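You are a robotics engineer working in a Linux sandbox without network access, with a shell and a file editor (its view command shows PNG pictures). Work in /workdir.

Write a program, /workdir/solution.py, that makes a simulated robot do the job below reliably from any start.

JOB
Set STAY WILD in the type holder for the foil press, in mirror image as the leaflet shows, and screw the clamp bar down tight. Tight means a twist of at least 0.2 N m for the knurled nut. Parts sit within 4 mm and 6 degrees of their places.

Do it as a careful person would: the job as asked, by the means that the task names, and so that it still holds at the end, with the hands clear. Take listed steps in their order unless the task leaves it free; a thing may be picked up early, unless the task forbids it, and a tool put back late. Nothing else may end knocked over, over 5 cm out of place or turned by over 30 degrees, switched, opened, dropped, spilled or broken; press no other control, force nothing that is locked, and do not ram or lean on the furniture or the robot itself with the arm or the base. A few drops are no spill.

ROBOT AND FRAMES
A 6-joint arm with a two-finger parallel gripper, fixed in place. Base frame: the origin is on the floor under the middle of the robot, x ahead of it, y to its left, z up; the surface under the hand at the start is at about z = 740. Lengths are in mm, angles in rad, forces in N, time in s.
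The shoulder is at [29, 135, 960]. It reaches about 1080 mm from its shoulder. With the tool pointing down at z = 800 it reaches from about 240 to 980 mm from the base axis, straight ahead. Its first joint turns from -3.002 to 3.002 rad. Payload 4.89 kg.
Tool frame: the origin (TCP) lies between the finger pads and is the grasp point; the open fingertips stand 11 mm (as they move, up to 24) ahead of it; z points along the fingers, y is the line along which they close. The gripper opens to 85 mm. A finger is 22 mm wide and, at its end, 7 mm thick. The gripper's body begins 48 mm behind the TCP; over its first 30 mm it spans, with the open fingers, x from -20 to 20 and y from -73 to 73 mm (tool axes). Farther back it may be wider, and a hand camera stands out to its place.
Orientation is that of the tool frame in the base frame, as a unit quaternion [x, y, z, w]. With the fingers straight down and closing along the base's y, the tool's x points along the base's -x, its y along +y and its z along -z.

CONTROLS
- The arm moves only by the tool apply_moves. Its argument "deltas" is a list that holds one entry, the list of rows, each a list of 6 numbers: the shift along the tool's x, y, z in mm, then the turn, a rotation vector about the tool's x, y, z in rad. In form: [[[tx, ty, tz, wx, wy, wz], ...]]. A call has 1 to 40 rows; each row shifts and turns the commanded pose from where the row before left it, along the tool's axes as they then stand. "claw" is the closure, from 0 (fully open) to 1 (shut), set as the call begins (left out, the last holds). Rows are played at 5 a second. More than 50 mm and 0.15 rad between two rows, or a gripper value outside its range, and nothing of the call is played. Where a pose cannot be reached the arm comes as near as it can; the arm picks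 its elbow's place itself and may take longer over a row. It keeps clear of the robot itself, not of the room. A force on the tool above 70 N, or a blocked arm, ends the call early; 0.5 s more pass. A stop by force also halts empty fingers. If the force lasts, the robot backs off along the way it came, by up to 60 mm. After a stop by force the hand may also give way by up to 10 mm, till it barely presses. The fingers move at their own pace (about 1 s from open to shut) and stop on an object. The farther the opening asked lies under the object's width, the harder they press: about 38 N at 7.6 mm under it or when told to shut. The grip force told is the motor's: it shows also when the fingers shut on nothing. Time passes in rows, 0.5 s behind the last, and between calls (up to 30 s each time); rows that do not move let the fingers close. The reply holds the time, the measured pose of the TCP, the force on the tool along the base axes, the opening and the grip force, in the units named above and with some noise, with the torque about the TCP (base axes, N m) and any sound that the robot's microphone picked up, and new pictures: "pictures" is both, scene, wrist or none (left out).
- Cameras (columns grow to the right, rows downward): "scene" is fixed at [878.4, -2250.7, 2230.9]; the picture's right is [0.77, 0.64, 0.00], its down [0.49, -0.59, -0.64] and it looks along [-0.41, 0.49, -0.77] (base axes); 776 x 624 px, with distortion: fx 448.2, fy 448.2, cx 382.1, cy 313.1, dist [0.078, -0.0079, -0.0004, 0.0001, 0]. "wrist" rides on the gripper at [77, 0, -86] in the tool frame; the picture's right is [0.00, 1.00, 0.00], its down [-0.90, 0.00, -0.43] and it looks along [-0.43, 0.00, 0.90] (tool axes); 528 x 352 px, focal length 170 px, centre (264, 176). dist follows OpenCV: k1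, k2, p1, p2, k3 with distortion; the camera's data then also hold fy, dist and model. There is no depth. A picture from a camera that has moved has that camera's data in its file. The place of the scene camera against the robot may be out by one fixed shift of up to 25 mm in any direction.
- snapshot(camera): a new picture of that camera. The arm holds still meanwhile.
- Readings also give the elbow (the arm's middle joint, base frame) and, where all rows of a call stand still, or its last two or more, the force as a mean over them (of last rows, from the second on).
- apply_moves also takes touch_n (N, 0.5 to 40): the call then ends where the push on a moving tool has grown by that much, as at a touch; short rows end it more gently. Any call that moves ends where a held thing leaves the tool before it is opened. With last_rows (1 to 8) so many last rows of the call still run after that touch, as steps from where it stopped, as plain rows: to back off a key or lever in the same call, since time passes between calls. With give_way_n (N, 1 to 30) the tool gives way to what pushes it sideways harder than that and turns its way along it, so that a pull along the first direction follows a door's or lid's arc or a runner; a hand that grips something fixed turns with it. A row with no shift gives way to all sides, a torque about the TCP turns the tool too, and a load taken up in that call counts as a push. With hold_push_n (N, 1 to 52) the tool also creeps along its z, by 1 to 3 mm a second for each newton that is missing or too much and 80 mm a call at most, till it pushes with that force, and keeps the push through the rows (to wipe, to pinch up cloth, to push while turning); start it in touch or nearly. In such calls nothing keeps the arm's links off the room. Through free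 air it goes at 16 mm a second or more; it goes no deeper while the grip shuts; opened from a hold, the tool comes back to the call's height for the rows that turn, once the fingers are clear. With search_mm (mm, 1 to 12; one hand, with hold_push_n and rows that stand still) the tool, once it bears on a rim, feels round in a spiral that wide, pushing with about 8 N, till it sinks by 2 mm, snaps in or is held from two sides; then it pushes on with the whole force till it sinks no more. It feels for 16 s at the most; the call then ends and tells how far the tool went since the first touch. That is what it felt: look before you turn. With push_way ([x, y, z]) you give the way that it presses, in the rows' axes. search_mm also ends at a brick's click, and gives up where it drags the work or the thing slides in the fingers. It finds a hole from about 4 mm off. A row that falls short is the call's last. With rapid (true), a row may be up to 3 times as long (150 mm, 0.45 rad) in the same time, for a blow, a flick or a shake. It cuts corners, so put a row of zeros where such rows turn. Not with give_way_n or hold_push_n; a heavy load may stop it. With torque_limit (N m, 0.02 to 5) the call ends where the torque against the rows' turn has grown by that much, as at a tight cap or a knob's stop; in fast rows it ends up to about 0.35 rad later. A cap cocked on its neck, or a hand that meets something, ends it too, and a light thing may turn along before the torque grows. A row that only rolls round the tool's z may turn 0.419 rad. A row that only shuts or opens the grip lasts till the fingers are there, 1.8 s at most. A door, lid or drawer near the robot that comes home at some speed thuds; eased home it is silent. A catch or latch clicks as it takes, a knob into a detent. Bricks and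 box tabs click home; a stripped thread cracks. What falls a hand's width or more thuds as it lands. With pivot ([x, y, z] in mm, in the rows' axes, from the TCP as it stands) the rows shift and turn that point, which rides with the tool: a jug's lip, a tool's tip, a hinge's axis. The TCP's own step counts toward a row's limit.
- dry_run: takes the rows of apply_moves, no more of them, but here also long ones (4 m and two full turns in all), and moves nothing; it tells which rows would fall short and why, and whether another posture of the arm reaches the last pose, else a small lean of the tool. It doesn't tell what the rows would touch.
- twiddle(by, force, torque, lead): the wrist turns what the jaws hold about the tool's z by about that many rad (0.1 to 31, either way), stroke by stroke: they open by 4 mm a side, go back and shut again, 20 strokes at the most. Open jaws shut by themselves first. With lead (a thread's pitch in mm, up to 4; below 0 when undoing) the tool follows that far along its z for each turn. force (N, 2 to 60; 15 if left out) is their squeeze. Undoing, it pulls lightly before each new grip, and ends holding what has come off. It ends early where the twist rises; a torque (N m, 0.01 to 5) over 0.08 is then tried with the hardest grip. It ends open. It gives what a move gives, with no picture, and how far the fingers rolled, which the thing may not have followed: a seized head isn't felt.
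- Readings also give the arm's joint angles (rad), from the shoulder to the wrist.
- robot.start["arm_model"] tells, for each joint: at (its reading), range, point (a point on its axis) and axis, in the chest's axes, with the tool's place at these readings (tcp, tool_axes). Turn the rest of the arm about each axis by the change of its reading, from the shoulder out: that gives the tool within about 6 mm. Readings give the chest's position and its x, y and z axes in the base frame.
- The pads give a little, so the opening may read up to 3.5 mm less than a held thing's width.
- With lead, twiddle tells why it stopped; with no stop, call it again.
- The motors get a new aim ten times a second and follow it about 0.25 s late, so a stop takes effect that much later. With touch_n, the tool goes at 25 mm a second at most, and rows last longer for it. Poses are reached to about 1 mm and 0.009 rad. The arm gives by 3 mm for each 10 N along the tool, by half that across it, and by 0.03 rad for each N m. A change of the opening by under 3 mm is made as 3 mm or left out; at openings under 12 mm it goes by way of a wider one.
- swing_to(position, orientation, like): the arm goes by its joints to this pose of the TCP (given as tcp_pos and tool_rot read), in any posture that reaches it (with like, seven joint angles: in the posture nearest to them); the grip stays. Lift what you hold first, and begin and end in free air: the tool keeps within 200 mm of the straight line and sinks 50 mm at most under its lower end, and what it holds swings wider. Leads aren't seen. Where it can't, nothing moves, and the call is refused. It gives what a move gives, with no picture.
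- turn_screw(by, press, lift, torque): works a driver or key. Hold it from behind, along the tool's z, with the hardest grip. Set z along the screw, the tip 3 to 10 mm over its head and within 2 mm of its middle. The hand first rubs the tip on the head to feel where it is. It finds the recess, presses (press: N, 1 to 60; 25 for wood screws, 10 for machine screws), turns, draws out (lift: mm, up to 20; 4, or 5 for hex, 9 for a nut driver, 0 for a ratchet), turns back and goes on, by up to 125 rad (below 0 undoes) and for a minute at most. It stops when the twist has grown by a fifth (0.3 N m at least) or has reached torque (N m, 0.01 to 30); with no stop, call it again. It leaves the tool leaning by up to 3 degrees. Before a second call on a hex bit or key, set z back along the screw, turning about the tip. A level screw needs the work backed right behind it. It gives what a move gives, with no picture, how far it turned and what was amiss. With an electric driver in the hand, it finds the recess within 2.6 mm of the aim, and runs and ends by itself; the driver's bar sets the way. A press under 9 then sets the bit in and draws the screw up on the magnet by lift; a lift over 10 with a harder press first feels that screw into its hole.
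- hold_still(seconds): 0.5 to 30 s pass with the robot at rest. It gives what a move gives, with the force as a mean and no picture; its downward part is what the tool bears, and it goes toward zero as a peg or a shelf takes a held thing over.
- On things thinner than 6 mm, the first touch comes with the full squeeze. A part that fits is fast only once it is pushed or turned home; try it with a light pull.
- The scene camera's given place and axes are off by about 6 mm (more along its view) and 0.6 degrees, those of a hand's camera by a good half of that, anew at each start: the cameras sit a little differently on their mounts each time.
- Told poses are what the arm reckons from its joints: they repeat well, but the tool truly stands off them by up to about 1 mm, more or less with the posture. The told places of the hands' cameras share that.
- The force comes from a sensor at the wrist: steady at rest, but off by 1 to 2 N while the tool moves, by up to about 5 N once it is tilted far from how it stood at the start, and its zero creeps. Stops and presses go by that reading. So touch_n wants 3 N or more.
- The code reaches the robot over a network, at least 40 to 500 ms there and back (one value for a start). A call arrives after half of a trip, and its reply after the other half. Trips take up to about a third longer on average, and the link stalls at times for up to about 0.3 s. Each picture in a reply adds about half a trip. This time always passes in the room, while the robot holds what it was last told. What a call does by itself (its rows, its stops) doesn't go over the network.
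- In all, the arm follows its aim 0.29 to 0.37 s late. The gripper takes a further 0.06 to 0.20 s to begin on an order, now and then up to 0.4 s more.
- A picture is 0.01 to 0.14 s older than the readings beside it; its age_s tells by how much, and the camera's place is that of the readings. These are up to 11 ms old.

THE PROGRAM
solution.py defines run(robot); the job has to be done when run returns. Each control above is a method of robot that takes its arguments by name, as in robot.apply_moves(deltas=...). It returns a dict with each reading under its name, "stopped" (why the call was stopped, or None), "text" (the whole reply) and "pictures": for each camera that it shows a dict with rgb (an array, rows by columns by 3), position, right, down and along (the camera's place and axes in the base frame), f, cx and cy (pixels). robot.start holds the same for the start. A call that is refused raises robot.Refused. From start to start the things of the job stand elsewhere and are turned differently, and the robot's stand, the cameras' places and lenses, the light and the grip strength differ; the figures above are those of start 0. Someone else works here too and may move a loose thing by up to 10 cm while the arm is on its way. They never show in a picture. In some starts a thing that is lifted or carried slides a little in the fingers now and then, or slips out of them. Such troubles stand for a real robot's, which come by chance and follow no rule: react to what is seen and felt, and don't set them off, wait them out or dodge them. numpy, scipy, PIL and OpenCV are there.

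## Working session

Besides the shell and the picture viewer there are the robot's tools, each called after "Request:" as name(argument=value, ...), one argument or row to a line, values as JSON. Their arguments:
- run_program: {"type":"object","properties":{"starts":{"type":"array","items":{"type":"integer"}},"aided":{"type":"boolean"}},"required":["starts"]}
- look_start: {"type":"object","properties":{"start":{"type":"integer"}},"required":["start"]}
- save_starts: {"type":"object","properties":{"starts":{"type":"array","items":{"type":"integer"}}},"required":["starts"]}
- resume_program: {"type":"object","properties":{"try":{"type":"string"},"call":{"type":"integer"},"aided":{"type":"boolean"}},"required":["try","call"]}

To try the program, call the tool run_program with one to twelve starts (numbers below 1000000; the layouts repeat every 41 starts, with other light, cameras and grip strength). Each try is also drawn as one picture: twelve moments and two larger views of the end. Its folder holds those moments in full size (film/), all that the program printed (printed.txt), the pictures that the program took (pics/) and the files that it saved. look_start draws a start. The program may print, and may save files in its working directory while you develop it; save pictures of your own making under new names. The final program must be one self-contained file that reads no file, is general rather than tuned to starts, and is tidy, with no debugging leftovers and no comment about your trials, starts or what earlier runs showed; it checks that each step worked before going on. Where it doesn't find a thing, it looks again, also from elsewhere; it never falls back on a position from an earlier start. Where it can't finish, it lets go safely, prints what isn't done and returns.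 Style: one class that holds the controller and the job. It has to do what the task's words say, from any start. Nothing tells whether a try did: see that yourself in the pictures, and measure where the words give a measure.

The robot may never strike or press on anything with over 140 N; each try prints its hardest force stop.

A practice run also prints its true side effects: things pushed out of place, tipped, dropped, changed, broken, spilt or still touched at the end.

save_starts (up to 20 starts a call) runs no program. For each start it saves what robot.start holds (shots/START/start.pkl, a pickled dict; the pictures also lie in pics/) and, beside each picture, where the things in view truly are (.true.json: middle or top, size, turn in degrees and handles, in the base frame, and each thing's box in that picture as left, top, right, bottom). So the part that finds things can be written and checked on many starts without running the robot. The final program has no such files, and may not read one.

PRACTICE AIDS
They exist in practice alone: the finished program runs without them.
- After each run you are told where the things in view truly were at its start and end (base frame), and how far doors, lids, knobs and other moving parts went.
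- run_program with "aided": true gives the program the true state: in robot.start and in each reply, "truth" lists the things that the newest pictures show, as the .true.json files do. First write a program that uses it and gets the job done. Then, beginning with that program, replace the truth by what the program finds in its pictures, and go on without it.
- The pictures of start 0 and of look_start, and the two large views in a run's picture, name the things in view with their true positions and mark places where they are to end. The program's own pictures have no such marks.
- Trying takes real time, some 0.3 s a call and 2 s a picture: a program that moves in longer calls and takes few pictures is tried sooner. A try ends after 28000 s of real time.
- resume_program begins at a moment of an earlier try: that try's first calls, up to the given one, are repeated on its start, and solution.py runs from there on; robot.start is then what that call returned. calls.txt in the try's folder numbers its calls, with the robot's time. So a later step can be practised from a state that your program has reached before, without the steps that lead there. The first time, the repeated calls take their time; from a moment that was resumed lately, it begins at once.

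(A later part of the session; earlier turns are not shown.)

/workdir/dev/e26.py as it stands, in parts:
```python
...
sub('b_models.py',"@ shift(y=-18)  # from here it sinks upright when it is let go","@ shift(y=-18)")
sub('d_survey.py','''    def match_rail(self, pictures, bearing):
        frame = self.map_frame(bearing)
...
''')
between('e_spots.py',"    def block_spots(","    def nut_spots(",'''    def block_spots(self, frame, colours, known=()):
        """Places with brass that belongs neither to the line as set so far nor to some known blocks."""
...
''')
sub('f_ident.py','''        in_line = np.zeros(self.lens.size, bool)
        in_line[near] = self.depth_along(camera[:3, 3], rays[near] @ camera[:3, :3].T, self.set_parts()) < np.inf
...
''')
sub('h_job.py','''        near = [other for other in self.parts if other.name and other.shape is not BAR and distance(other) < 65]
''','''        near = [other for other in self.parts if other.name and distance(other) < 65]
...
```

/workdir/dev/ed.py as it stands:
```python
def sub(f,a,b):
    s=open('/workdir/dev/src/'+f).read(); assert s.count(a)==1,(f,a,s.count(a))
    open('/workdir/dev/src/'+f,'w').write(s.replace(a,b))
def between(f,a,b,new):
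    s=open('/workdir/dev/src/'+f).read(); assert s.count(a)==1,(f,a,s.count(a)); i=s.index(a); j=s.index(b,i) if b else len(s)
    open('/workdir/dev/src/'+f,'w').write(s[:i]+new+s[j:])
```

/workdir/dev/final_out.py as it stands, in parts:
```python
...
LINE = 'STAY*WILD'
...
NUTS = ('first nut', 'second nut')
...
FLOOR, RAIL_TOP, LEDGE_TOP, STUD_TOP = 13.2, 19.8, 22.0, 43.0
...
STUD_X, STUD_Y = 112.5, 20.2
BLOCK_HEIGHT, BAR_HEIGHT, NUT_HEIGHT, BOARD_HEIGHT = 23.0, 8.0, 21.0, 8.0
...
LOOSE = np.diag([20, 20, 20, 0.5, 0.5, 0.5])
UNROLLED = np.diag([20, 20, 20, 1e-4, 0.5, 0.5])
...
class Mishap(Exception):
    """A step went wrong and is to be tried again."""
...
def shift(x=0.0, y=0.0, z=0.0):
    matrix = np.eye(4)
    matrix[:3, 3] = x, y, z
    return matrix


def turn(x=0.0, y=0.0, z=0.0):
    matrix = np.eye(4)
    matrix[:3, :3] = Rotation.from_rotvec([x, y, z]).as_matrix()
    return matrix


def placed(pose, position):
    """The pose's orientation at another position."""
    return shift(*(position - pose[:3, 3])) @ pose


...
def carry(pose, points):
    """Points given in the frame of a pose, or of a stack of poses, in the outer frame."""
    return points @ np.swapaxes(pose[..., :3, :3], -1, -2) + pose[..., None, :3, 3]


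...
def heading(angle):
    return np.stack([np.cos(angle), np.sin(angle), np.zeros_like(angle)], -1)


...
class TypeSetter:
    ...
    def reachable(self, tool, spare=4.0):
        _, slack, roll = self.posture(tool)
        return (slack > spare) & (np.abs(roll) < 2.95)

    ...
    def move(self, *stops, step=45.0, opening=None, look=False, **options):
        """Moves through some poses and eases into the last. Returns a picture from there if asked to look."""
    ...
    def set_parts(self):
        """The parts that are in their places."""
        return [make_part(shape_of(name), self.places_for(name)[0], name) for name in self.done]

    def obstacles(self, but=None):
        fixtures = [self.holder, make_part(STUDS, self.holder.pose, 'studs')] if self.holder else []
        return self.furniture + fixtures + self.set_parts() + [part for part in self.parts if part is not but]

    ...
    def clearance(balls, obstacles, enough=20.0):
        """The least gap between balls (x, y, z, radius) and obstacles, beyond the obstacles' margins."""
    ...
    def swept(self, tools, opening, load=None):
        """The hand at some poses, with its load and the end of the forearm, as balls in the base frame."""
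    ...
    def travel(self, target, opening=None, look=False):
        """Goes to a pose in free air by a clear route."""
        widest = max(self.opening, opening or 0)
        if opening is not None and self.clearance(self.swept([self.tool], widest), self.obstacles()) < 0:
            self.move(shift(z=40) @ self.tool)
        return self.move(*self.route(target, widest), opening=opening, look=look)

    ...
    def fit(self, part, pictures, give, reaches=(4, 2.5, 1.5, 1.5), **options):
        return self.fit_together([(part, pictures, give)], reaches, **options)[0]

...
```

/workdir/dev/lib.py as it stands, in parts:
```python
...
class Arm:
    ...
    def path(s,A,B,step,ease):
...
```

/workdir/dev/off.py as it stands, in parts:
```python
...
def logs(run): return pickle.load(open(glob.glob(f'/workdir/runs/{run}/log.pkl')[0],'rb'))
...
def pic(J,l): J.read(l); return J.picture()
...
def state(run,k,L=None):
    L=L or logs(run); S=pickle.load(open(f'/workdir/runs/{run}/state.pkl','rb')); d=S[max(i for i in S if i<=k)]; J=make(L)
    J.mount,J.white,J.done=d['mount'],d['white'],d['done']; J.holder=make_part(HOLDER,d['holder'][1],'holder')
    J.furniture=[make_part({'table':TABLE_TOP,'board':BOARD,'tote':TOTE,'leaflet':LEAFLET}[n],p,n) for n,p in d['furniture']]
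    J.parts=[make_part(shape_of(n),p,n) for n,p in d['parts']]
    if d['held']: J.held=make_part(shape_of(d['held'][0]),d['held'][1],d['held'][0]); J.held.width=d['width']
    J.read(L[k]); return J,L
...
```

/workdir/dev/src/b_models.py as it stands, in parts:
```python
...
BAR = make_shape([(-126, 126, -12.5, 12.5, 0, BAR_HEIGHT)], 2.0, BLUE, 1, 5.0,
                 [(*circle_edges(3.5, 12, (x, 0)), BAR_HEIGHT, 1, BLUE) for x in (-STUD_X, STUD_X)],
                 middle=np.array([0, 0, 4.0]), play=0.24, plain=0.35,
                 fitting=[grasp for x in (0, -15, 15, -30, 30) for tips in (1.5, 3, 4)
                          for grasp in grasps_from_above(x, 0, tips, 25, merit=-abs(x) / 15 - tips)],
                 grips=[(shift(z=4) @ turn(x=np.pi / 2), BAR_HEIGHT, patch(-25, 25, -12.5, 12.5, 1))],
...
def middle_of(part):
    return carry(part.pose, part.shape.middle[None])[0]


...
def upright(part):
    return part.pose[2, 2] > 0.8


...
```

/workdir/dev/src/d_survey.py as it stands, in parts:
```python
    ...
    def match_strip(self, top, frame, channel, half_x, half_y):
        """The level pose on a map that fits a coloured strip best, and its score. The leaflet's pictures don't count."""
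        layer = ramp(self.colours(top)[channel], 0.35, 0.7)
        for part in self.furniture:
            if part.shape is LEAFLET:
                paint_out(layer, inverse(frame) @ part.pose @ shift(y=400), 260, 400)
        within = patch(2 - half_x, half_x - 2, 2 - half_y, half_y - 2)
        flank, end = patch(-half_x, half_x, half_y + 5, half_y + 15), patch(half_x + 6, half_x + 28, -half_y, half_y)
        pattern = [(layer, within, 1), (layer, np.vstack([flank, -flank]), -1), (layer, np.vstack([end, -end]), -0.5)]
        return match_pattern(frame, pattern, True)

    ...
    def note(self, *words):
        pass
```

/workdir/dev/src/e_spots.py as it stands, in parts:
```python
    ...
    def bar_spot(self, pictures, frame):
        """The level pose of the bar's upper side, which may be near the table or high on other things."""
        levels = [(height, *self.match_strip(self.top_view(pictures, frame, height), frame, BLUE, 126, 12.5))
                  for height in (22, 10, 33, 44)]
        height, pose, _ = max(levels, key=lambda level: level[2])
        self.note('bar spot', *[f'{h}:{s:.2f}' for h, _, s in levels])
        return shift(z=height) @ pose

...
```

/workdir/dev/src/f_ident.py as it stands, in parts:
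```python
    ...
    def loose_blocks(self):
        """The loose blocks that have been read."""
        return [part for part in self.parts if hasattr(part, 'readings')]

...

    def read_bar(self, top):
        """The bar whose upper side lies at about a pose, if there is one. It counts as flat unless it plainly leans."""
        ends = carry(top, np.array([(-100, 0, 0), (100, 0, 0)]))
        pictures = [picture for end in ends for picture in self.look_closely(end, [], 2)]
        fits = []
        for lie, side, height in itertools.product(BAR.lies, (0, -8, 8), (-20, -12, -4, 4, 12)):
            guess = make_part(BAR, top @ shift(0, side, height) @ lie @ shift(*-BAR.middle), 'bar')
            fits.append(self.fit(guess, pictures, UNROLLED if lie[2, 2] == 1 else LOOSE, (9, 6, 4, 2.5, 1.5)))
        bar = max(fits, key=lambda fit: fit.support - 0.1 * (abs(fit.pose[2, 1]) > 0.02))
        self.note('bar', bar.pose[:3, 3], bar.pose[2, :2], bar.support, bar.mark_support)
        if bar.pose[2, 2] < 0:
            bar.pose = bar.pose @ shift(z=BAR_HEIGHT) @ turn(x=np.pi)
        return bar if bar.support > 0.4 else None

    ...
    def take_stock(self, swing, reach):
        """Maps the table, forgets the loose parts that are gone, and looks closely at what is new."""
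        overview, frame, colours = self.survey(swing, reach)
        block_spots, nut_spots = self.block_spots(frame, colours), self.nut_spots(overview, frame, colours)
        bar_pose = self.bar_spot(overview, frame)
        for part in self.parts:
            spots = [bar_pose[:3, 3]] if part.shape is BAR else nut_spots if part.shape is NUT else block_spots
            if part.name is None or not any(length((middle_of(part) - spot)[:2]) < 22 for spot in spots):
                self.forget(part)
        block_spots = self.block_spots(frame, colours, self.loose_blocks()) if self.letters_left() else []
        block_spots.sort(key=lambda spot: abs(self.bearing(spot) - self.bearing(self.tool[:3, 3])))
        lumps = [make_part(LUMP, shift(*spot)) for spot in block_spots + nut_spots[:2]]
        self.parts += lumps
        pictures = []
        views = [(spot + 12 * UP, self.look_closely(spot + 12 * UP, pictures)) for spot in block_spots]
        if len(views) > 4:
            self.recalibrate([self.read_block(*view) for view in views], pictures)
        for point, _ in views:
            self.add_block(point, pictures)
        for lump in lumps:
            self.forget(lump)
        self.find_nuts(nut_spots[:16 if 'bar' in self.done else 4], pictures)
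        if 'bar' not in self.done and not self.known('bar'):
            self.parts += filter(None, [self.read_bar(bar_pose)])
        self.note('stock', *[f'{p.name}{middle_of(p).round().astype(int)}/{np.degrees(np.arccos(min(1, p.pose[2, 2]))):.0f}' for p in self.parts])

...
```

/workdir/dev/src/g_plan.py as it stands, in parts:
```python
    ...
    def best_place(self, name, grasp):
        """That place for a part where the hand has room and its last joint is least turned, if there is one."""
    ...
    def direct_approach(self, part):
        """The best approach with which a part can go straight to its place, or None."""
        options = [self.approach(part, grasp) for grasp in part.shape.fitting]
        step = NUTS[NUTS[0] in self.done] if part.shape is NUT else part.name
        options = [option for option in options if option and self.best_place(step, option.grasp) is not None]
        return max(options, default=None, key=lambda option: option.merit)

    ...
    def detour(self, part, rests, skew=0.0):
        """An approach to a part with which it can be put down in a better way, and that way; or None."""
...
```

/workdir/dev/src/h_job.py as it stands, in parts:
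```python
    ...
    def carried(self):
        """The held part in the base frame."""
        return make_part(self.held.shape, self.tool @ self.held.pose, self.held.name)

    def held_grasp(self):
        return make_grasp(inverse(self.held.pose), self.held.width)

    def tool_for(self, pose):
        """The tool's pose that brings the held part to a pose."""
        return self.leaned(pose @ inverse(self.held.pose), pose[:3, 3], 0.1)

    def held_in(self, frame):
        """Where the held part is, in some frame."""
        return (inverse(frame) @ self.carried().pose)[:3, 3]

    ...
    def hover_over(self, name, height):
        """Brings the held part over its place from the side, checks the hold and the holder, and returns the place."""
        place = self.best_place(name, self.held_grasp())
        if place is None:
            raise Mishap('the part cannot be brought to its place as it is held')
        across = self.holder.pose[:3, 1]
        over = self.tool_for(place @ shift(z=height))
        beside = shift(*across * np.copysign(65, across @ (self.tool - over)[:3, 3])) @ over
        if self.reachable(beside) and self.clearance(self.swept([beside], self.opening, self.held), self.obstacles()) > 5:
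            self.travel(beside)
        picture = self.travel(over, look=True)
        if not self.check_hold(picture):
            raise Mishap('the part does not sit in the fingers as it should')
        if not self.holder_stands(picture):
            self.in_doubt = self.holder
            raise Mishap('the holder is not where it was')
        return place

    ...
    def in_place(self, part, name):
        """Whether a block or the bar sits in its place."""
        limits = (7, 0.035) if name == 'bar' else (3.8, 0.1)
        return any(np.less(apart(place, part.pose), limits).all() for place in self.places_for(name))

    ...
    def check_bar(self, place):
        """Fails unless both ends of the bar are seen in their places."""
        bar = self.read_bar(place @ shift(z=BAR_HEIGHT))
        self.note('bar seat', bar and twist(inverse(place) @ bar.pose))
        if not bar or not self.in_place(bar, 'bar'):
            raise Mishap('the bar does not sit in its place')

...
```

```bash
cd /workdir/dev; cat > e27.py <<'E'
from ed import *
sub('e_spots.py',"max(levels, key=lambda level: level[2])","max(levels, key=lambda level: level[2] - abs(level[0] - 22) / 500)")
sub('e_spots.py',"in (22, 10, 33, 44)]","in (10, 22, 33, 44)]")
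sub('d_survey.py','"""The level pose on a map that fits a coloured strip best, and its score. The leaflet\'s pictures don\'t count."""','"""The level pose on a map, away from the leaflet, that fits a coloured strip best, and its score."""')
sub('h_job.py','''        if self.reachable(beside) and self.clearance(self.swept([beside], self.opening, self.held), self.obstacles()) > 5:
''','''        room = self.clearance(self.swept([beside], self.opening, self.held), self.obstacles())
        if room > 5 and self.reachable(beside):
''')
E
python e27.py; python final.py
cat > f6.py <<'E'
from off import *
import os
def go(J,P,top,label):
    it=iter([P[:len(P)//2],P[len(P)//2:]]); J.look_closely=lambda *a:next(it); J.note=lambda *a:None
    t=time.time(); b=J.read_bar(top)
    print(label, b and f'{middle_of(b).round(1)} roll {np.degrees(np.arctan2(b.pose[2,1],b.pose[2,2])):.0f} pitch {np.degrees(b.pose[2,0]):.1f} s{b.support:.2f} inplace {J.in_place(b,"bar")}',round(time.time()-t,1))
    return b
run='019_start92'; L=logs(run)
for ks,pose in [((224,225,226,227),shift(488,635,784)@turn(z=np.radians(-152))),((273,274,275,276),shift(491,626,784)@turn(z=np.radians(-151))),((297,298,299,300,301,302),shift(491,630,784)@turn(z=np.radians(-151)))]:
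    J,_=state(run,ks[0]-1,L); P=[pic(J,L[k]) for k in ks if L[k].get('pictures')]
    b=go(J,P,pose,str(ks[0]))
    if b:
        J.parts=[p for p in J.parts if p.name!='bar']+[b]; t=time.time()
        a=J.direct_approach(b); print('  direct',a and (a.opening,np.degrees(np.arccos(-a.tool[2,2]))))
        for skew in (0,0.2,0.35):
            pl=J.detour(b,b.shape.rests[:1] if upright(b) else b.shape.rests,skew)
            print('  detour',skew,pl and (pl[0].opening,pl[0].grasp.width,pl[0].merit,np.degrees(np.arccos(-pl[0].tool[2,2])),pl[0].tool[:3,3],pl[1][2,2]),round(time.time()-t,1))
for d in sorted(glob.glob('/workdir/runs/01[79]_start*'))+['/workdir/runs/018_start61']:
    run=os.path.basename(d); L=logs(run); ls=open(d+'/out.txt').readlines()
    for l,n in zip(ls,ls[1:]):
        w=l.split()
        if w[2]=='bar' and w[3].startswith('[') and 'start92' not in run:
            k=int(w[0]); J,_=state(run,k+(0 if 'seat' in n else 2),L); P=[pic(J,L[i]) for i in range(k-3,k+1) if L[i].get('pictures')]
            T=[t for i in range(k+1) for t in L[i].get('truth') or [] if t['name']=='clamp bar'][-1]
            if 'seat' in n or '019' in run: go(J,P,shift(*np.add(T['centre'],(1,1,3)))@turn(z=np.radians(T['yaw'])),run[4:]+(' seat ' if 'seat' in n else ' ')+str(T['centre']))
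E
python f6.py | cut -c1-200
```

```text
unused __init__
1726 lines
224 [491.7 627.4 780.8] roll 0 pitch 0.1 s0.50 inplace False 0.9
  direct (np.int64(45), np.float64(0.07082796210312609))
  detour 0 (np.int64(45), 25, np.float64(-0.02876641579516085), np.float64(0.07082796210312609), array([491.77, 627.43, 803.46]), np.float64(1.0)) 0.8
  detour 0.2 (np.int64(45), 25, np.float64(-1.0082093645367474), np.float64(0.07082796210312609), array([504.91, 634.67, 803.44]), np.float64(1.0)) 1.3
  detour 0.35 (np.int64(45), 25, np.float64(-1.0067906354632528), np.float64(0.07082796210827186), array([504.91, 634.67, 803.44]), np.float64(1.0)) 1.8
273 [495.3 628.9 780.4] roll 32 pitch 0.2 s0.70 inplace False 1.0
  direct (np.int64(45), np.float64(32.101815987837185))
  detour 0 None 0.4
  detour 0.2 None 0.6
  detour 0.35 None 0.8
297 [492.  633.6 774.7] roll -89 pitch -0.0 s0.68 inplace False 1.6
  direct None
  detour 0 (np.float64(28.0), 8.0, np.float64(1.5303075822613004), np.float64(0.7867253413096373), array([491.81, 633.91, 801.13]), np.float64(0.5403023058681398)) 1.1
  detour 0.2 (np.float64(28.0), 8.0, np.float64(2.167122695759478), np.float64(12.244696069522742), array([488.47, 636.34, 799.2 ]), np.float64(0.5403023058681398)) 2.1
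  detour 0.35 (np.float64(28.0), 8.0, np.float64(2.2858928362668958), np.float64(20.839028614180467), array([487.16, 638.7 , 796.89]), np.float64(0.5403023058681398)) 3.1
start21 seat [506.0, 490.0, 766.0] [505.7 490.6 768. ] roll -0 pitch 0.8 s0.64 inplace True 1.1
start22 seat [599.0, 524.0, 766.0] [598.3 522.9 768. ] roll 0 pitch -0.1 s0.72 inplace True 1.0
start24 seat [643.0, 497.0, 766.0] [642.4 498.5 769.4] roll -22 pitch -0.2 s0.83 inplace False 1.0
start25 seat [569.0, 420.0, 766.0] [568.9 419.8 766.4] roll 0 pitch -0.2 s0.83 inplace True 1.0
start26 seat [462.0, 469.0, 766.0] [462.2 468.6 765.4] roll -1 pitch 0.0 s0.76 inplace True 1.0
start28 seat [485.0, 580.0, 766.0] [485.7 579.1 767.8] roll -0 pitch -0.3 s0.71 inplace True 1.0
start29 seat [541.0, 591.0, 766.0] [540.9 591.  767.5] roll 0 pitch 0.0 s0.70 inplace True 1.0
start44 seat [501.0, 566.0, 766.0] [501.6 565.3 768.2] roll -0 pitch -0.4 s0.76 inplace True 0.9
start45 seat [441.0, 523.0, 766.0] [441.5 522.6 767.4] roll 0 pitch 0.1 s0.71 inplace True 1.0
start49 seat [572.0, 466.0, 766.0] [572.6 465.4 767. ] roll -0 pitch 0.3 s0.74 inplace True 1.0
start59 seat [612.0, 520.0, 787.0] [611.8 520.1 787.3] roll 0 pitch 0.1 s0.74 inplace False 1.0
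start59 seat [609.0, 520.0, 766.0] [608.9 519.8 767.7] roll -0 pitch 0.4 s0.63 inplace True 1.1
start64 seat [543.0, 533.0, 766.0] [544.1 531.3 766.4] roll -0 pitch -0.1 s0.71 inplace True 1.0
start100 [884.0, 388.0, 760.0] [884.5 387.9 760. ] roll -0 pitch 0.0 s0.75 inplace False 1.2
start100 seat [610.0, 519.0, 766.0] [610.3 518.9 766.8] roll -0 pitch -0.0 s0.74 inplace True 1.0
start105 [817.0, 398.0, 760.0] [817.1 397.9 759.8] roll -0 pitch 0.0 s0.76 inplace False 1.1
start105 seat [543.0, 532.0, 766.0] [543.5 531.6 766.9] roll -0 pitch 0.4 s0.72 inplace True 1.0
start109 [784.0, 427.0, 760.0] [783.9 427.9 759.2] roll -0 pitch 0.1 s0.57 inplace False 1.1
start109 seat [550.0, 554.0, 766.0] [549.3 553.4 766.4] roll -0 pitch -0.1 s0.66 inplace True 1.0
start82 [703.0, 362.0, 760.0] [703.  361.8 759.9] roll -0 pitch -0.0 s0.70 inplace False 1.0
start82 [678.0, 376.0, 760.0] [679.2 375.9 757.3] roll 0 pitch -0.7 s0.62 inplace False 1.1
start82 [678.0, 376.0, 760.0] [677.4 376.4 758.9] roll 0 pitch 0.6 s0.60 inplace False 1.1
start82 seat [402.0, 525.0, 766.0] [401.1 524.8 770.8] roll -0 pitch -0.5 s0.76 inplace True 1.1
start83 [815.0, 371.0, 760.0] [816.  370.8 758.7] roll -0 pitch 0.1 s0.71 inplace False 1.2
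start83 seat [562.0, 533.0, 766.0] [561.6 532.8 767.7] roll -0 pitch 0.3 s0.66 inplace True 0.9
start85 [766.0, 443.0, 760.0] [767.5 442.  757.6] roll -0 pitch 0.5 s0.73 inplace False 1.1
start85 seat [501.0, 566.0, 766.0] [501.7 565.5 768.3] roll -0 pitch -0.7 s0.76 inplace True 1.0
start86 [745.0, 392.0, 760.0] [745.3 391.6 759.3] roll 0 pitch -0.0 s0.79 inplace False 1.1
start86 seat [442.0, 522.0, 766.0] [442.2 522.1 765.8] roll 0 pitch 0.2 s0.75 inplace True 1.0
start88 [851.0, 427.0, 760.0] [850.7 427.5 758.2] roll -0 pitch -0.1 s0.68 inplace False 1.0
start88 seat [547.0, 615.0, 766.0] [546.6 615.  766.8] roll -1 pitch -1.0 s0.77 inplace True 1.1
start91 [924.0, 338.0, 760.0] [923.1 337.7 760.2] roll -0 pitch 0.1 s0.86 inplace False 1.0
start91 seat [696.0, 519.0, 766.0] [696.1 518.6 766.7] roll -0 pitch 0.1 s0.73 inplace True 1.0
start95 [770.0, 366.0, 760.0] [771.  366.5 759.6] roll -0 pitch 0.0 s0.76 inplace False 1.2
start95 seat [467.0, 558.0, 766.0] [467.1 557.2 766.3] roll 0 pitch -0.1 s0.64 inplace True 1.0
start97 [843.0, 431.0, 760.0] [844.  430.5 760. ] roll -0 pitch 0.1 s0.70 inplace False 1.1
start97 seat [531.0, 661.0, 766.0] [531.4 661.1 767.5] roll -1 pitch 0.1 s0.75 inplace True 1.1
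start61 seat [496.0, 493.0, 766.0] [495.3 492.9 768. ] roll -0 pitch -0.5 s0.69 inplace True 0.9
```

```bash
cd /workdir/dev; cat > e28.py <<'E'
from ed import *
sub('f_ident.py',"            fits.append(self.fit(guess, pictures, UNROLLED if lie[2, 2] == 1 else LOOSE, (9, 6, 4, 2.5, 1.5)))\n",
"""            give = UNROLLED if lie is BAR.lies[0] else LOOSE
            fits.append(self.fit(guess, pictures, give, (9, 6, 4, 2.5, 1.5), covers=self.set_parts()))
""")
E
python e28.py; python f6.py | grep -v "detour\|direct" | cut -c1-200 | awk '/seat|^[0-9]/'
```

```text
224 [491.7 627.4 780.8] roll 0 pitch 0.1 s0.50 inplace False 2.0
273 [495.3 628.9 780.4] roll 32 pitch 0.2 s0.70 inplace False 2.0
297 [492.  633.7 774.8] roll -90 pitch -0.0 s0.75 inplace False 3.9
start21 seat [506.0, 490.0, 766.0] [510.1 490.8 759.8] roll -67 pitch -0.2 s0.83 inplace False 2.6
start22 seat [599.0, 524.0, 766.0] [602.5 520.5 759.8] roll -70 pitch -0.5 s0.88 inplace False 2.4
start24 seat [643.0, 497.0, 766.0] [642.8 498.4 765. ] roll 34 pitch -0.3 s0.90 inplace False 2.5
start25 seat [569.0, 420.0, 766.0] [568.9 419.7 766.2] roll -1 pitch -0.2 s0.88 inplace True 2.5
start26 seat [462.0, 469.0, 766.0] [462.2 468.6 764.8] roll 0 pitch 0.1 s0.92 inplace True 2.3
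start28 seat [485.0, 580.0, 766.0] [485.7 579.1 767.7] roll -0 pitch -0.2 s0.76 inplace True 2.4
start29 seat [541.0, 591.0, 766.0] [540.9 590.9 767.3] roll 0 pitch 0.1 s0.77 inplace True 2.5
start44 seat [501.0, 566.0, 766.0] [501.5 565.  766.7] roll -25 pitch 0.5 s0.92 inplace False 2.1
start45 seat [441.0, 523.0, 766.0] [440.9 521.7 761.3] roll 37 pitch 0.2 s0.85 inplace False 2.5
start49 seat [572.0, 466.0, 766.0] [572.5 465.7 763. ] roll -0 pitch 1.1 s0.85 inplace True 2.5
start59 seat [612.0, 520.0, 787.0] [611.8 520.1 787.3] roll 0 pitch 0.1 s0.74 inplace False 2.8
start59 seat [609.0, 520.0, 766.0] [609.  519.8 767.4] roll -0 pitch 0.1 s0.69 inplace True 2.8
start64 seat [543.0, 533.0, 766.0] [544.7 534.  759.2] roll -54 pitch -0.9 s0.87 inplace False 2.5
start100 seat [610.0, 519.0, 766.0] [610.3 518.9 766.7] roll 0 pitch 0.0 s0.82 inplace True 2.5
start105 seat [543.0, 532.0, 766.0] [544.  532.5 762.9] roll -48 pitch 0.2 s0.86 inplace False 2.3
start109 seat [550.0, 554.0, 766.0] [549.4 552.9 767.1] roll -0 pitch -0.0 s0.69 inplace True 2.3
start82 seat [402.0, 525.0, 766.0] [401.1 524.8 770.8] roll -0 pitch -0.2 s0.76 inplace True 2.8
start83 seat [562.0, 533.0, 766.0] [563.4 531.2 758.5] roll -52 pitch -0.7 s0.82 inplace False 2.2
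start85 seat [501.0, 566.0, 766.0] [501.8 566.3 765.2] roll -11 pitch -0.1 s0.86 inplace False 2.5
start86 seat [442.0, 522.0, 766.0] [442.2 522.2 765.7] roll 0 pitch 0.3 s0.81 inplace True 2.5
start88 seat [547.0, 615.0, 766.0] [547.4 615.2 765. ] roll -0 pitch -0.8 s0.83 inplace True 2.9
start91 seat [696.0, 519.0, 766.0] [696.3 518.5 766. ] roll -1 pitch 0.6 s0.77 inplace True 2.4
start95 seat [467.0, 558.0, 766.0] [467.3 557.1 765.8] roll -0 pitch -0.0 s0.75 inplace True 2.3
start97 seat [531.0, 661.0, 766.0] [531.3 661.9 759.6] roll -0 pitch -1.8 s0.85 inplace False 2.6
start61 seat [496.0, 493.0, 766.0] [496.1 486.8 761.6] roll -77 pitch -2.8 s0.82 inplace False 1.9
```

```bash
cd /workdir/dev; cat > e29.py <<'E'
from ed import *
sub('f_ident.py',", (9, 6, 4, 2.5, 1.5), covers=self.set_parts()))\n        bar =",", (9, 6, 4, 2.5, 1.5)))\n        bar =")
sub('f_ident.py',"def read_bar(self, top):","def read_bar(self, top, lies):")
sub('f_ident.py',"itertools.product(BAR.lies, (0, -8, 8)","itertools.product(lies, (0, -8, 8)")
sub('f_ident.py',"[self.read_bar(bar_pose)]","[self.read_bar(bar_pose, BAR.lies)]")
sub('h_job.py',"self.read_bar(place @ shift(z=BAR_HEIGHT))","self.read_bar(place @ shift(z=BAR_HEIGHT), BAR.lies[:1])")
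E
python e29.py; python final.py
cat > d5.py <<'E'
# stress test: drops blocks next to other loose blocks, drops the bar over the holder; stops when the bar is set
class Cap(BaseException): pass
def dev(J):
    seed = int(abs(J.tool[0, 3] * 13 + J.tool[1, 3] * 7) + J.robot.start['pictures']['wrist']['rgb'].sum() % 1000)
    rng = np.random.default_rng(seed + SALT)
    plan = {str(n): 1 for n in rng.choice(list(LINE[:7]), NBLOCK, replace=False)}
    plan.update({'bar': NBAR})
    hover, read = J.hover_over, J.read
    def capped(reply):
        read(reply)
        if reply['t'] > CAP: raise Cap()
    def hover_over(name, height):
        if name in NUTS: raise Cap()
        if plan.get(name, 0) > 0:
            plan[name] -= 1
            if name == 'bar':
                place = J.best_place(name, J.held_grasp())
                off = (rng.uniform(-15, 15), rng.uniform(-22, 14), 45)
                place = placed(place, carry(J.holder.pose, np.array([np.add(off, (0, STUD_Y, LEDGE_TOP))]))[0]) @ turn(z=rng.normal() * 0.04)
                J.travel(J.tool_for(place))
            else:
                others = J.loose_blocks(); others = [others[i] for i in rng.permutation(len(others))]
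                for other in others:
                    a = rng.uniform(0, 6.28); spot = middle_of(other) + rng.uniform(24, 31) * heading(a); spot[2] = middle_of(other)[2] + 40
                    pose = shift(*(spot - middle_of(J.carried()))) @ J.tool
                    if J.reachable(pose, 10) and J.clearance(J.swept([pose], 50), J.obstacles()) > 3: J.travel(pose); break
            J.note('INJECT', name, J.held_in(J.holder.pose))
            J.held = None
            J.move(opening=J.opening + 16)
            raise Mishap('dropped for the test')
        return hover(name, height)
    J.hover_over, J.read = hover_over, capped
    try: J.run()
    except Cap: J.note('CAPPED'); print('capped')
SALT, NBLOCK, NBAR, CAP = 1, 3, 3, 2600
E
./build.sh d5.py
```

```text
unused __init__
1727 lines
```

Request:
run_program(
  starts=[92,84,87,89,90,93],
  aided=true,
)

```text
start 92: the program ran to its end; ended at 789 s after 200 calls; force stops 0; side effects: ft t on the floor; picture: runs/020_start92/film.png
truly, at the start (base frame, mm): type holder middle [490.0, 622.0, 761.0], turned 29.0 degrees; letter s type block middle [351.0, 873.0, 760.0], turned -18.0 degrees; letter t type block middle [745.0, 259.0, 760.0], turned 167.0 degrees; letter a type block middle [636.0, 369.0, 760.0], turned 33.0 degrees; letter y type block middle [254.0, 880.0, 760.0], turned 83.0 degrees; star type block middle [298.0, 631.0, 752.0], turned 99.0 degrees; letter w type block middle [184.0, 757.0, 756.0], turned -23.0 degrees; letter i type block middle [699.0, 337.0, 760.0], turned -125.0 degrees; letter l type block middle [471.0, 808.0, 752.0], turned -96.0 degrees; letter d type block middle [375.0, 746.0, 760.0], turned -24.0 degrees; clamp bar middle [785.0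, 416.0, 760.0], turned -48.0 degrees; knurled nut middle [692.0, 432.0, 758.0], turned -135.0 degrees; knurled nut middle [799.0, 319.0, 758.0], turned 56.0 degrees
truly, at the end (base frame, mm): type holder middle [490.0, 622.0, 761.0], turned 29.0 degrees; letter s type block middle [568.0, 660.0, 765.0], turned 29.0 degrees; letter t type block middle [161.0, 767.0, 12.0], turned 114.0 degrees; letter a type block middle [663.0, 384.0, 760.0], turned 33.0 degrees; letter y type block middle [254.0, 880.0, 760.0], turned 83.0 degrees; star type block middle [298.0, 631.0, 752.0], turned 99.0 degrees; letter w type block middle [184.0, 757.0, 756.0], turned -23.0 degrees; letter i type block middle [699.0, 337.0, 760.0], turned -125.0 degrees; letter l type block middle [471.0, 808.0, 752.0], turned -96.0 degrees; letter d type block middle [375.0, 746.0, 760.0], turned -25.0 degrees; clamp bar middle [785.0, 416.0, 760.0], turned -48.0 degrees; knurled nut middle [692.0, 432.0, 758.0], turned -135.0 degrees; knurled nut middle [799.0, 319.0, 758.0], turned 56.0 degrees; clamp bar board middle [731.0, 369.0, 748.0], turned -48.0 degrees
T: dropped for the test
Stopped: T was not found. Not done: T, A, Y, *, W, I, L, D, bar, first nut, second nut.

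start 84: the program ran to its end; ended at 1535 s after 492 calls; force stops 0; side effects: ft nut1 is still touched; picture: runs/020_start84/film.png
truly, at the start (base frame, mm): type holder middle [626.0, 504.0, 761.0], turned 15.0 degrees; letter s type block middle [587.0, 697.0, 760.0], turned -115.0 degrees; letter t type block middle [874.0, 233.0, 760.0], turned -141.0 degrees; letter a type block middle [812.0, 320.0, 760.0], turned 174.0 degrees; letter y type block middle [489.0, 750.0, 760.0], turned 7.0 degrees; star type block middle [364.0, 660.0, 758.0], turned -62.0 degrees; letter w type block middle [412.0, 770.0, 760.0], turned 63.0 degrees; letter i type block middle [851.0, 268.0, 760.0], turned -71.0 degrees; letter l type block middle [539.0, 794.0, 757.0], turned 178.0 degrees; letter d type block middle [523.0, 622.0, 760.0], turned -147.0 degrees; clamp bar middle [937.0, 361.0, 760.0], turned -51.0 degrees; knurled nut middle [851.0, 362.0, 758.0], turned -51.0 degrees; knurled nut middle [929.0, 241.0, 758.0], turned -170.0 degrees
truly, at the end (base frame, mm): type holder middle [626.0, 504.0, 761.0], turned 15.0 degrees; letter s type block middle [711.0, 522.0, 765.0], turned 15.0 degrees; letter t type block middle [692.0, 517.0, 765.0], turned 15.0 degrees; letter a type block middle [671.0, 512.0, 765.0], turned 15.0 degrees; letter y type block middle [650.0, 506.0, 765.0], turned 15.0 degrees; star type block middle [627.0, 500.0, 765.0], turned 15.0 degrees; letter w type block middle [600.0, 493.0, 765.0], turned 15.0 degrees; letter i type block middle [580.0, 487.0, 765.0], turned 15.0 degrees; letter l type block middle [565.0, 483.0, 765.0], turned 15.0 degrees; letter d type block middle [546.0, 478.0,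 765.0], turned 16.0 degrees; clamp bar middle [620.0, 523.0, 766.0], turned 15.0 degrees; knurled nut middle [851.0, 362.0, 758.0], turned -51.0 degrees; knurled nut middle [929.0, 241.0, 798.0], turned -170.0 degrees; clamp bar board middle [881.0, 316.0, 748.0], turned -51.0 degrees
S: dropped for the test
S: the part slipped out of the fingers
A: dropped for the test
W: dropped for the test
L: the part slipped out of the fingers
bar: dropped for the test
bar: dropped for the test
bar: dropped for the test
bar: there is no room to take the part
capped

start 87: the program ran to its end; ended at 2034 s after 556 calls; force stops 0; side effects: ft nut0 is still touched; picture: runs/020_start87/film.png
truly, at the start (base frame, mm): type holder middle [540.0, 638.0, 761.0], turned -8.0 degrees; letter s type block middle [518.0, 866.0, 752.0], turned 67.0 degrees; letter t type block middle [775.0, 331.0, 760.0], turned -43.0 degrees; letter a type block middle [669.0, 434.0, 760.0], turned -148.0 degrees; letter y type block middle [171.0, 857.0, 758.0], turned -90.0 degrees; star type block middle [342.0, 834.0, 760.0], turned 110.0 degrees; letter w type block middle [232.0, 882.0, 760.0], turned 17.0 degrees; letter i type block middle [728.0, 358.0, 760.0], turned 19.0 degrees; letter l type block middle [429.0, 835.0, 760.0], turned 151.0 degrees; letter d type block middle [327.0, 759.0, 760.0], turned 59.0 degrees; clamp bar middle [800.0, 485.0, 760.0], turned -41.0 degrees; knurled nut middle [688.0, 475.0, 758.0], turned 44.0 degrees; knurled nut middle [836.0, 366.0, 758.0], turned -41.0 degrees; clamp bar board middle [753.0, 431.0, 748.0], turned -41.0 degrees
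truly, at the end (base frame, mm): type holder middle [540.0, 638.0, 761.0], turned -8.0 degrees; letter s type block middle [625.0, 622.0, 765.0], turned -8.0 degrees; letter t type block middle [606.0, 625.0, 765.0], turned -8.0 degrees; letter a type block middle [584.0, 628.0, 765.0], turned -8.0 degrees; letter y type block middle [562.0, 632.0, 765.0], turned -8.0 degrees; star type block middle [539.0, 634.0, 765.0], turned -8.0 degrees; letter w type block middle [512.0, 639.0, 765.0], turned -8.0 degrees; letter l type block middle [476.0, 644.0, 765.0], turned -8.0 degrees; letter d type block middle [456.0, 647.0, 765.0], turned -9.0 degrees; clamp bar middle [543.0, 658.0, 766.0], turned -8.0 degrees; knurled nut middle [688.0, 475.0, 799.0], turned 44.0 degrees; knurled nut middle [836.0, 366.0, 758.0], turned -41.0 degrees; clamp bar board middle [753.0, 431.0, 748.0], turned -41.0 degrees; foil type leaflet middle [789.0, 717.0, 873.0], turned -45.0 degrees
T: dropped for the test
A: dropped for the test
A: the fingers met something on their way to the part
A: the fingers met something on their way to the part
A: the fingers met something on their way to the part
Y: the fingers met something on their way to the part
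Y: dropped for the test
bar: dropped for the test
bar: dropped for the test
bar: dropped for the test
capped

start 89: the program ran to its end; ended at 1415 s after 373 calls; force stops 0; side effects: none; picture: runs/020_start89/film.png
truly, at the start (base frame, mm): type holder middle [469.0, 563.0, 761.0], turned -135.0 degrees; letter s type block middle [393.0, 750.0, 760.0], turned -84.0 degrees; letter t type block middle [732.0, 233.0, 760.0], turned 6.0 degrees; letter a type block middle [593.0, 378.0, 760.0], turned 73.0 degrees; letter y type block middle [315.0, 609.0, 757.0], turned 70.0 degrees; star type block middle [157.0, 837.0, 760.0], turned 18.0 degrees; letter w type block middle [207.0, 801.0, 760.0], turned -15.0 degrees; letter i type block middle [641.0, 286.0, 760.0], turned -149.0 degrees; letter l type block middle [378.0, 866.0, 752.0], turned -36.0 degrees; letter d type block middle [209.0, 665.0, 760.0], turned 111.0 degrees; clamp bar middle [743.0, 395.0, 760.0], turned -44.0 degrees; knurled nut middle [657.0, 386.0, 758.0], turned -44.0 degrees; knurled nut middle [783.0, 289.0, 758.0], turned -44.0 degrees; clamp bar board middle [693.0, 344.0, 748.0], turned -44.0 degrees
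truly, at the end (base frame, mm): type holder middle [469.0, 563.0, 761.0], turned -135.0 degrees; letter s type block middle [405.0, 504.0, 765.0], turned -135.0 degrees; letter t type block middle [419.0, 517.0, 765.0], turned -135.0 degrees; letter a type block middle [434.0, 533.0, 765.0], turned -135.0 degrees; letter y type block middle [450.0, 549.0, 765.0], turned -135.0 degrees; star type block middle [467.0, 565.0, 765.0], turned -135.0 degrees; letter w type block middle [660.0, 305.0, 770.0], turned -21.0 degrees; letter i type block middle [641.0, 286.0, 760.0], turned -149.0 degrees; letter l type block middle [378.0, 866.0, 752.0], turned -36.0 degrees; letter d type block middle [209.0, 665.0, 760.0], turned 111.0 degrees; clamp bar middle [743.0, 395.0, 760.0], turned -44.0 degrees; knurled nut middle [657.0, 386.0, 758.0], turned -44.0 degrees; knurled nut middle [783.0, 289.0, 758.0], turned -44.0 degrees; clamp bar board middle [693.0, 344.0, 748.0], turned -44.0 degrees
S: the part slipped out of the fingers
T: dropped for the test
*: dropped for the test
W: dropped for the test
Stopped: W was not found. Not done: W, I, L, D, bar, first nut, second nut.

start 90: the program ran to its end; ended at 1847 s after 533 calls; force stops 0; side effects: none; picture: runs/020_start90/film.png
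truly, at the start (base frame, mm): type holder middle [580.0, 447.0, 761.0], turned 24.0 degrees; letter s type block middle [522.0, 706.0, 752.0], turned 160.0 degrees; letter t type block middle [724.0, 247.0, 760.0], turned -142.0 degrees; letter a type block middle [672.0, 317.0, 760.0], turned -56.0 degrees; star type block middle [393.0, 658.0, 760.0], turned 16.0 degrees; letter w type block middle [393.0, 571.0, 760.0], turned -49.0 degrees; letter i type block middle [715.0, 354.0, 760.0], turned 127.0 degrees; letter l type block middle [477.0, 659.0, 760.0], turned 68.0 degrees; clamp bar middle [830.0, 327.0, 760.0], turned -52.0 degrees; knurled nut middle [761.0, 177.0, 758.0], turned 158.0 degrees; knurled nut middle [843.0, 204.0, 758.0], turned -52.0 degrees; clamp bar board middle [774.0, 283.0, 748.0], turned -52.0 degrees
truly, at the end (base frame, mm): type holder middle [580.0, 447.0, 761.0], turned 24.0 degrees; letter s type block middle [661.0, 479.0, 765.0], turned 24.0 degrees; letter t type block middle [643.0, 471.0, 765.0], turned 24.0 degrees; letter a type block middle [624.0, 463.0, 765.0], turned 24.0 degrees; letter y type block middle [603.0, 453.0, 765.0], turned 24.0 degrees; star type block middle [582.0, 443.0, 765.0], turned 24.0 degrees; letter w type block middle [557.0, 432.0, 765.0], turned 24.0 degrees; letter i type block middle [537.0, 423.0, 765.0], turned 24.0 degrees; letter l type block middle [523.0, 417.0, 765.0], turned 24.0 degrees; letter d type block middle [506.0, 409.0, 765.0], turned 24.0 degrees; clamp bar middle [563.0, 455.0, 784.0], turned 24.0 degrees; knurled nut middle [761.0, 177.0, 758.0], turned 158.0 degrees; knurled nut middle [843.0, 204.0, 758.0], turned -52.0 degrees; type board middle [334.0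, 683.0, 744.0], turned -44.0 degrees; foil type leaflet middle [801.0, 593.0, 873.0], turned -44.0 degrees; clamp bar board middle [774.0, 283.0, 748.0], turned -52.0 degrees
Y: dropped for the test
W: dropped for the test
I: dropped for the test
bar: dropped for the test
bar: the fingers did not close on the part
bar: dropped for the test
bar: the fingers did not close on the part
bar: there is no room to take the part
bar: there is no room to take the part
bar: there is no room to take the part
bar: there is no room to take the part
bar: there is no room to take the part
bar: there is no room to take the part
bar: there is no room to take the part
bar: there is no room to take the part
Stopped: bar could not be put in its place. Not done: bar, first nut, second nut.

start 93: the program ran to its end; ended at 1550 s after 500 calls; force stops 0; side effects: ft nut0 is still touched; picture: runs/020_start93/film.png
truly, at the start (base frame, mm): type holder middle [402.0, 540.0, 761.0], turned -74.0 degrees; letter s type block middle [326.0, 793.0, 757.0], turned -94.0 degrees; letter t type block middle [650.0, 255.0, 760.0], turned -168.0 degrees; letter a type block middle [519.0, 364.0, 760.0], turned -49.0 degrees; letter y type block middle [293.0, 709.0, 760.0], turned 93.0 degrees; star type block middle [86.0, 820.0, 760.0], turned -111.0 degrees; letter w type block middle [67.0, 746.0, 758.0], turned 143.0 degrees; letter i type block middle [573.0, 422.0, 760.0], turned -29.0 degrees; letter l type block middle [267.0, 905.0, 752.0], turned -179.0 degrees; letter d type block middle [208.0, 635.0, 760.0], turned 88.0 degrees; clamp bar middle [675.0, 392.0, 760.0], turned -45.0 degrees; knurled nut middle [589.0, 384.0, 758.0], turned -45.0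 degrees; knurled nut middle [586.0, 284.0, 758.0], turned 45.0 degrees; type board middle [199.0, 765.0, 744.0], turned -45.0 degrees; small yellow t-shirt middle [-44.0, 958.0, 775.0], its own corners (two of the hem, then the upper outer ends) [[-94.0, 898.0, 745.0], [-50.0, 956.0, 745.0], [64.0, 922.0, 745.0], [-135.0, 973.0, 745.0]], the middle of its top edge [34.0, 1001.0, 749.0], 21% lying open
truly, at the end (base frame, mm): type holder middle [402.0, 540.0, 761.0], turned -74.0 degrees; letter s type block middle [422.0, 456.0, 765.0], turned -74.0 degrees; letter t type block middle [417.0, 475.0, 765.0], turned -74.0 degrees; clamp bar middle [421.0, 546.0, 766.0], turned 106.0 degrees; knurled nut middle [589.0, 385.0, 798.0], turned -45.0 degrees; knurled nut middle [586.0, 284.0, 758.0], turned 45.0 degrees; clamp bar board middle [624.0, 341.0, 748.0], turned -45.0 degrees; foil type leaflet middle [564.0, 755.0, 873.0], turned -40.0 degrees; printed badge tin middle [807.0, 468.0, 532.0], turned -45.0 degrees
S: dropped for the test
T: dropped for the test
Y: dropped for the test
bar: dropped for the test
bar: dropped for the test
bar: there is no room to take the part
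bar: dropped for the test
capped
```

```bash
cd /workdir/dev; for s in 90 84 93 87; do echo == $s; grep "INJECT bar\|MISHAP bar\| bar \[\|detour bar\|closed\|put down\|stock" ../runs/020_start$s/out.txt | awk '/INJECT bar/{f=1} f' | cut -c1-150 | head -$([ $s = 90 ] && echo 32 || echo 24); done
```

```text
== 90
 287  897.0 INJECT bar [-7.68  6.32 67.23]
 288  898.5 MISHAP bar dropped for the test [571.  450.3 833.1]
 307  959.5 bar [571.97 447.21 780.88] [0.01 0.  ] 0.73 0.38
 307  959.5 stock nut[761 178 761]/0 nut[843 205 761]/0 bar[572 447 785]/1
 310  969.9 closed 0.0 28.8 [-0.46  0.51 -1.83  0.   -0.    0.  ]
 310  969.9 MISHAP bar the fingers did not close on the part [572.2 448.6 807.9]
 330 1033.5 bar [575.69 440.89 776.76] [-0.  0.] 0.78 0.4
 330 1033.5 stock nut[761 178 761]/0 nut[843 205 761]/0 bar[576 441 781]/0
 334 1044.9 closed 24.8 38.9 [ 0.29  0.64 -0.43  0.   -0.   -0.01]
 336 1048.8 INJECT bar [-12.94  14.55  66.76]
 337 1050.2 MISHAP bar dropped for the test [562.3 455.8 832.6]
 356 1112.1 bar [564.62 451.65 787.5 ] [-0.    0.73] 0.93 0.0
 356 1112.1 stock nut[761 178 761]/0 nut[843 205 761]/0 bar[563 454 785]/47
 356 1112.1 detour bar skew 0.35 1.58 28.0 8.0 29.63 0.54
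 359 1135.8 closed 13.6 38.7 [-0.49 -1.55  0.08  0.01 -0.    0.03]
 359 1135.8 MISHAP bar the fingers did not close on the part [556.1 464.5 805.4]
 379 1199.1 bar [564.59 451.25 786.52] [-0.    0.86] 0.91 0.0
 379 1199.1 stock nut[761 178 761]/0 nut[843 205 761]/0 bar[563 454 784]/60
 379 1199.1 MISHAP bar there is no room to take the part [425.3 451.4 859. ]
 398 1279.2 bar [564.57 451.16 786.52] [-0.    0.86] 0.9 0.0
 398 1279.2 stock nut[761 178 761]/0 nut[843 205 761]/0 bar[563 454 784]/60
 398 1279.2 MISHAP bar there is no room to take the part [425.5 450.6 858.7]
 417 1357.4 bar [564.62 451.34 786.24] [-0.    0.86] 0.92 0.0
 417 1357.4 stock nut[761 178 761]/0 nut[843 205 761]/0 bar[563 454 784]/60
 417 1357.4 MISHAP bar there is no room to take the part [425.7 451.8 859.2]
 436 1434.8 bar [564.46 451.43 786.3 ] [-0.    0.86] 0.91 0.0
 436 1434.8 stock nut[761 178 761]/0 nut[843 205 761]/0 bar[563 455 784]/59
 436 1434.8 MISHAP bar there is no room to take the part [426.7 451.  858.7]
 455 1511.8 bar [564.52 451.28 786.41] [-0.    0.86] 0.92 0.0
 455 1511.8 stock nut[761 178 761]/0 nut[843 205 761]/0 bar[563 454 784]/60
 455 1511.8 MISHAP bar there is no room to take the part [425.8 451.7 859.6]
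 474 1592.2 bar [564.47 451.17 786.46] [-0.    0.86] 0.91 0.0
== 84
 375 1210.1 INJECT bar [-7.89 33.47 67.79]
 376 1211.4 MISHAP bar dropped for the test [608.8 533.6 832.9]
 395 1270.6 bar [596.52 577.97 738.96] [ 0. -0.] 0.65 0.09
 395 1270.6 stock nut[929 241 760]/0 nut[850 362 759]/0 bar[597 578 743]/0
 400 1283.4 closed 24.8 37.1 [-0.97 -0.24 -0.21 -0.   -0.    0.01]
 402 1287.4 INJECT bar [ 8.17 20.89 67.53]
 403 1288.5 MISHAP bar dropped for the test [629.  526.1 834.4]
 422 1347.5 bar [629.89 526.48 782.19] [-0. -0.] 0.7 0.33
 422 1347.5 stock nut[929 241 760]/0 nut[850 362 759]/0 bar[630 526 786]/0
 426 1358.7 closed 25.2 36.5 [0.32 0.32 0.24 0.   0.   0.01]
 428 1362.4 INJECT bar [ 5.2  18.99 66.68]
 429 1363.5 MISHAP bar dropped for the test [625.5 523.4 831.6]
 448 1421.7 bar [629.56 510.32 786.89] [0.   0.39] 0.77 0.0
 448 1421.7 stock nut[929 241 760]/0 nut[850 362 759]/0 bar[629 512 783]/23
 448 1421.7 MISHAP bar there is no room to take the part [491.2 529.3 829.5]
 467 1481.1 bar [629.8  510.23 787.19] [0.   0.36] 0.75 0.0
 467 1481.1 stock nut[929 241 760]/0 nut[850 362 759]/0 bar[629 512 783]/21
 470 1490.9 closed 25.2 36.8 [ 0.21  0.02 -0.25 -0.    0.01  0.  ]
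 473 1496.9 hold bar [0.82 0.82 0.67] 61 slid [ 0.2   0.52 -1.11 -0.   -0.    0.  ]
 487 1522.2 bar [620.47 522.39 762.38] [-0.  0.] 0.75 0.45
 491 1532.5 closed 25.2 37.5 [-0.1  -0.02 -0.05 -0.   -0.    0.  ]
== 93
 332 1028.8 INJECT bar [ 7.47 20.87 66.65]
 333 1030.1 MISHAP bar dropped for the test [424.1 539.9 831.1]
 352 1088.4 bar [423.95 539.79 782.82] [ 0. -0.] 0.76 0.44
 352 1088.4 stock nut[589 384 759]/0 nut[586 284 759]/0 bar[424 540 787]/0
 356 1100.1 closed 25.2 19.9 [ 0.3  -0.28  0.12 -0.   -0.    0.  ]
 358 1103.8 INJECT bar [-6.34 26.51 66.54]
 359 1105.2 MISHAP bar dropped for the test [426.  553.3 830.8]
 378 1163.0 bar [453.08 556.81 751.83] [0. 1.] 0.91 0.0
 378 1163.0 stock nut[589 384 759]/0 nut[586 284 759]/0 bar[457 558 752]/89
 378 1163.0 MISHAP bar there is no room to take the part [446.8 719.  831.9]
 397 1248.2 bar [452.99 556.79 752.89] [0. 1.] 0.88 0.01
 397 1248.2 stock nut[589 384 759]/0 nut[586 284 759]/0 bar[457 558 753]/90
 397 1248.2 detour bar skew 0.2 1.06 28.0 8.0 11.17 0.54
 400 1271.3 closed 8.0 20.2 [-0.65 -0.03 -0.83 -0.    0.    0.01]
 401 1273.4 put down True [506.79 361.77 758.52] 32.7
 402 1276.3 hold bar [0.83 0.83 0.82] 36 slid [ 0.   -2.65  0.06  0.   -0.    0.  ]
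 423 1338.5 bar [503.19 361.22 747.76] [-0.   -0.02] 0.74 0.15
 423 1338.5 stock nut[589 384 759]/0 nut[586 284 759]/0 bar[503 361 752]/1
 427 1350.2 closed 24.8 20.0 [-0.18 -0.27 -0.65  0.   -0.    0.  ]
 429 1354.9 INJECT bar [-0.56  5.86 65.88]
 430 1356.7 MISHAP bar dropped for the test [407.6 542.7 832.6]
 449 1413.8 bar [423.79 549.81 774.42] [0. 1.] 0.88 0.0
 449 1413.8 stock nut[589 384 759]/0 nut[586 284 759]/0 bar[427 551 774]/90
 449 1413.8 detour bar skew 0 0.78 22.0 8.0 0.49 0.54
== 87
 462 1730.1 INJECT bar [-8.63  4.98 67.04]
 463 1731.5 MISHAP bar dropped for the test [532.  645.9 832.1]
 482 1799.6 bar [533.54 645.26 779.04] [ 0.03 -0.  ] 0.71 0.26
 482 1799.6 stock nut[688 476 759]/0 nut[836 367 759]/0 bar[534 645 783]/2
 485 1811.6 closed 24.8 21.3 [-0.59  0.24 -0.54  0.   -0.   -0.  ]
 487 1815.8 INJECT bar [-3.78 18.44 66.77]
 488 1817.4 MISHAP bar dropped for the test [539.1 658.5 832.1]
 507 1887.4 bar [538.91 658.45 782.91] [-0. -0.] 0.72 0.25
 507 1887.4 stock nut[688 476 759]/0 nut[836 367 759]/0 bar[539 658 787]/0
 510 1901.0 closed 25.3 22.2 [-0.62  0.72 -0.46 -0.   -0.   -0.  ]
 512 1905.2 INJECT bar [-9.14  5.02 66.56]
 513 1906.8 MISHAP bar dropped for the test [532.  645.9 831.8]
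 532 1974.6 bar [532.07 647.3  779.14] [ 0.03 -0.  ] 0.73 0.23
 532 1974.6 stock nut[688 476 759]/0 nut[836 367 759]/0 bar[532 647 783]/2
 535 1986.8 closed 24.8 22.1 [-0.38  0.55  0.15 -0.   -0.    0.  ]
 538 1993.4 hold bar [0.82 0.82 0.81] 56 slid [ 0.05  0.23 -0.39 -0.    0.   -0.  ]
 552 2022.9 bar [542.16 658.48 762.81] [0. 0.] 0.76 0.55
 555 2032.0 closed 24.8 22.0 [-0.28 -0.41  0.36  0.   -0.    0.  ]
```

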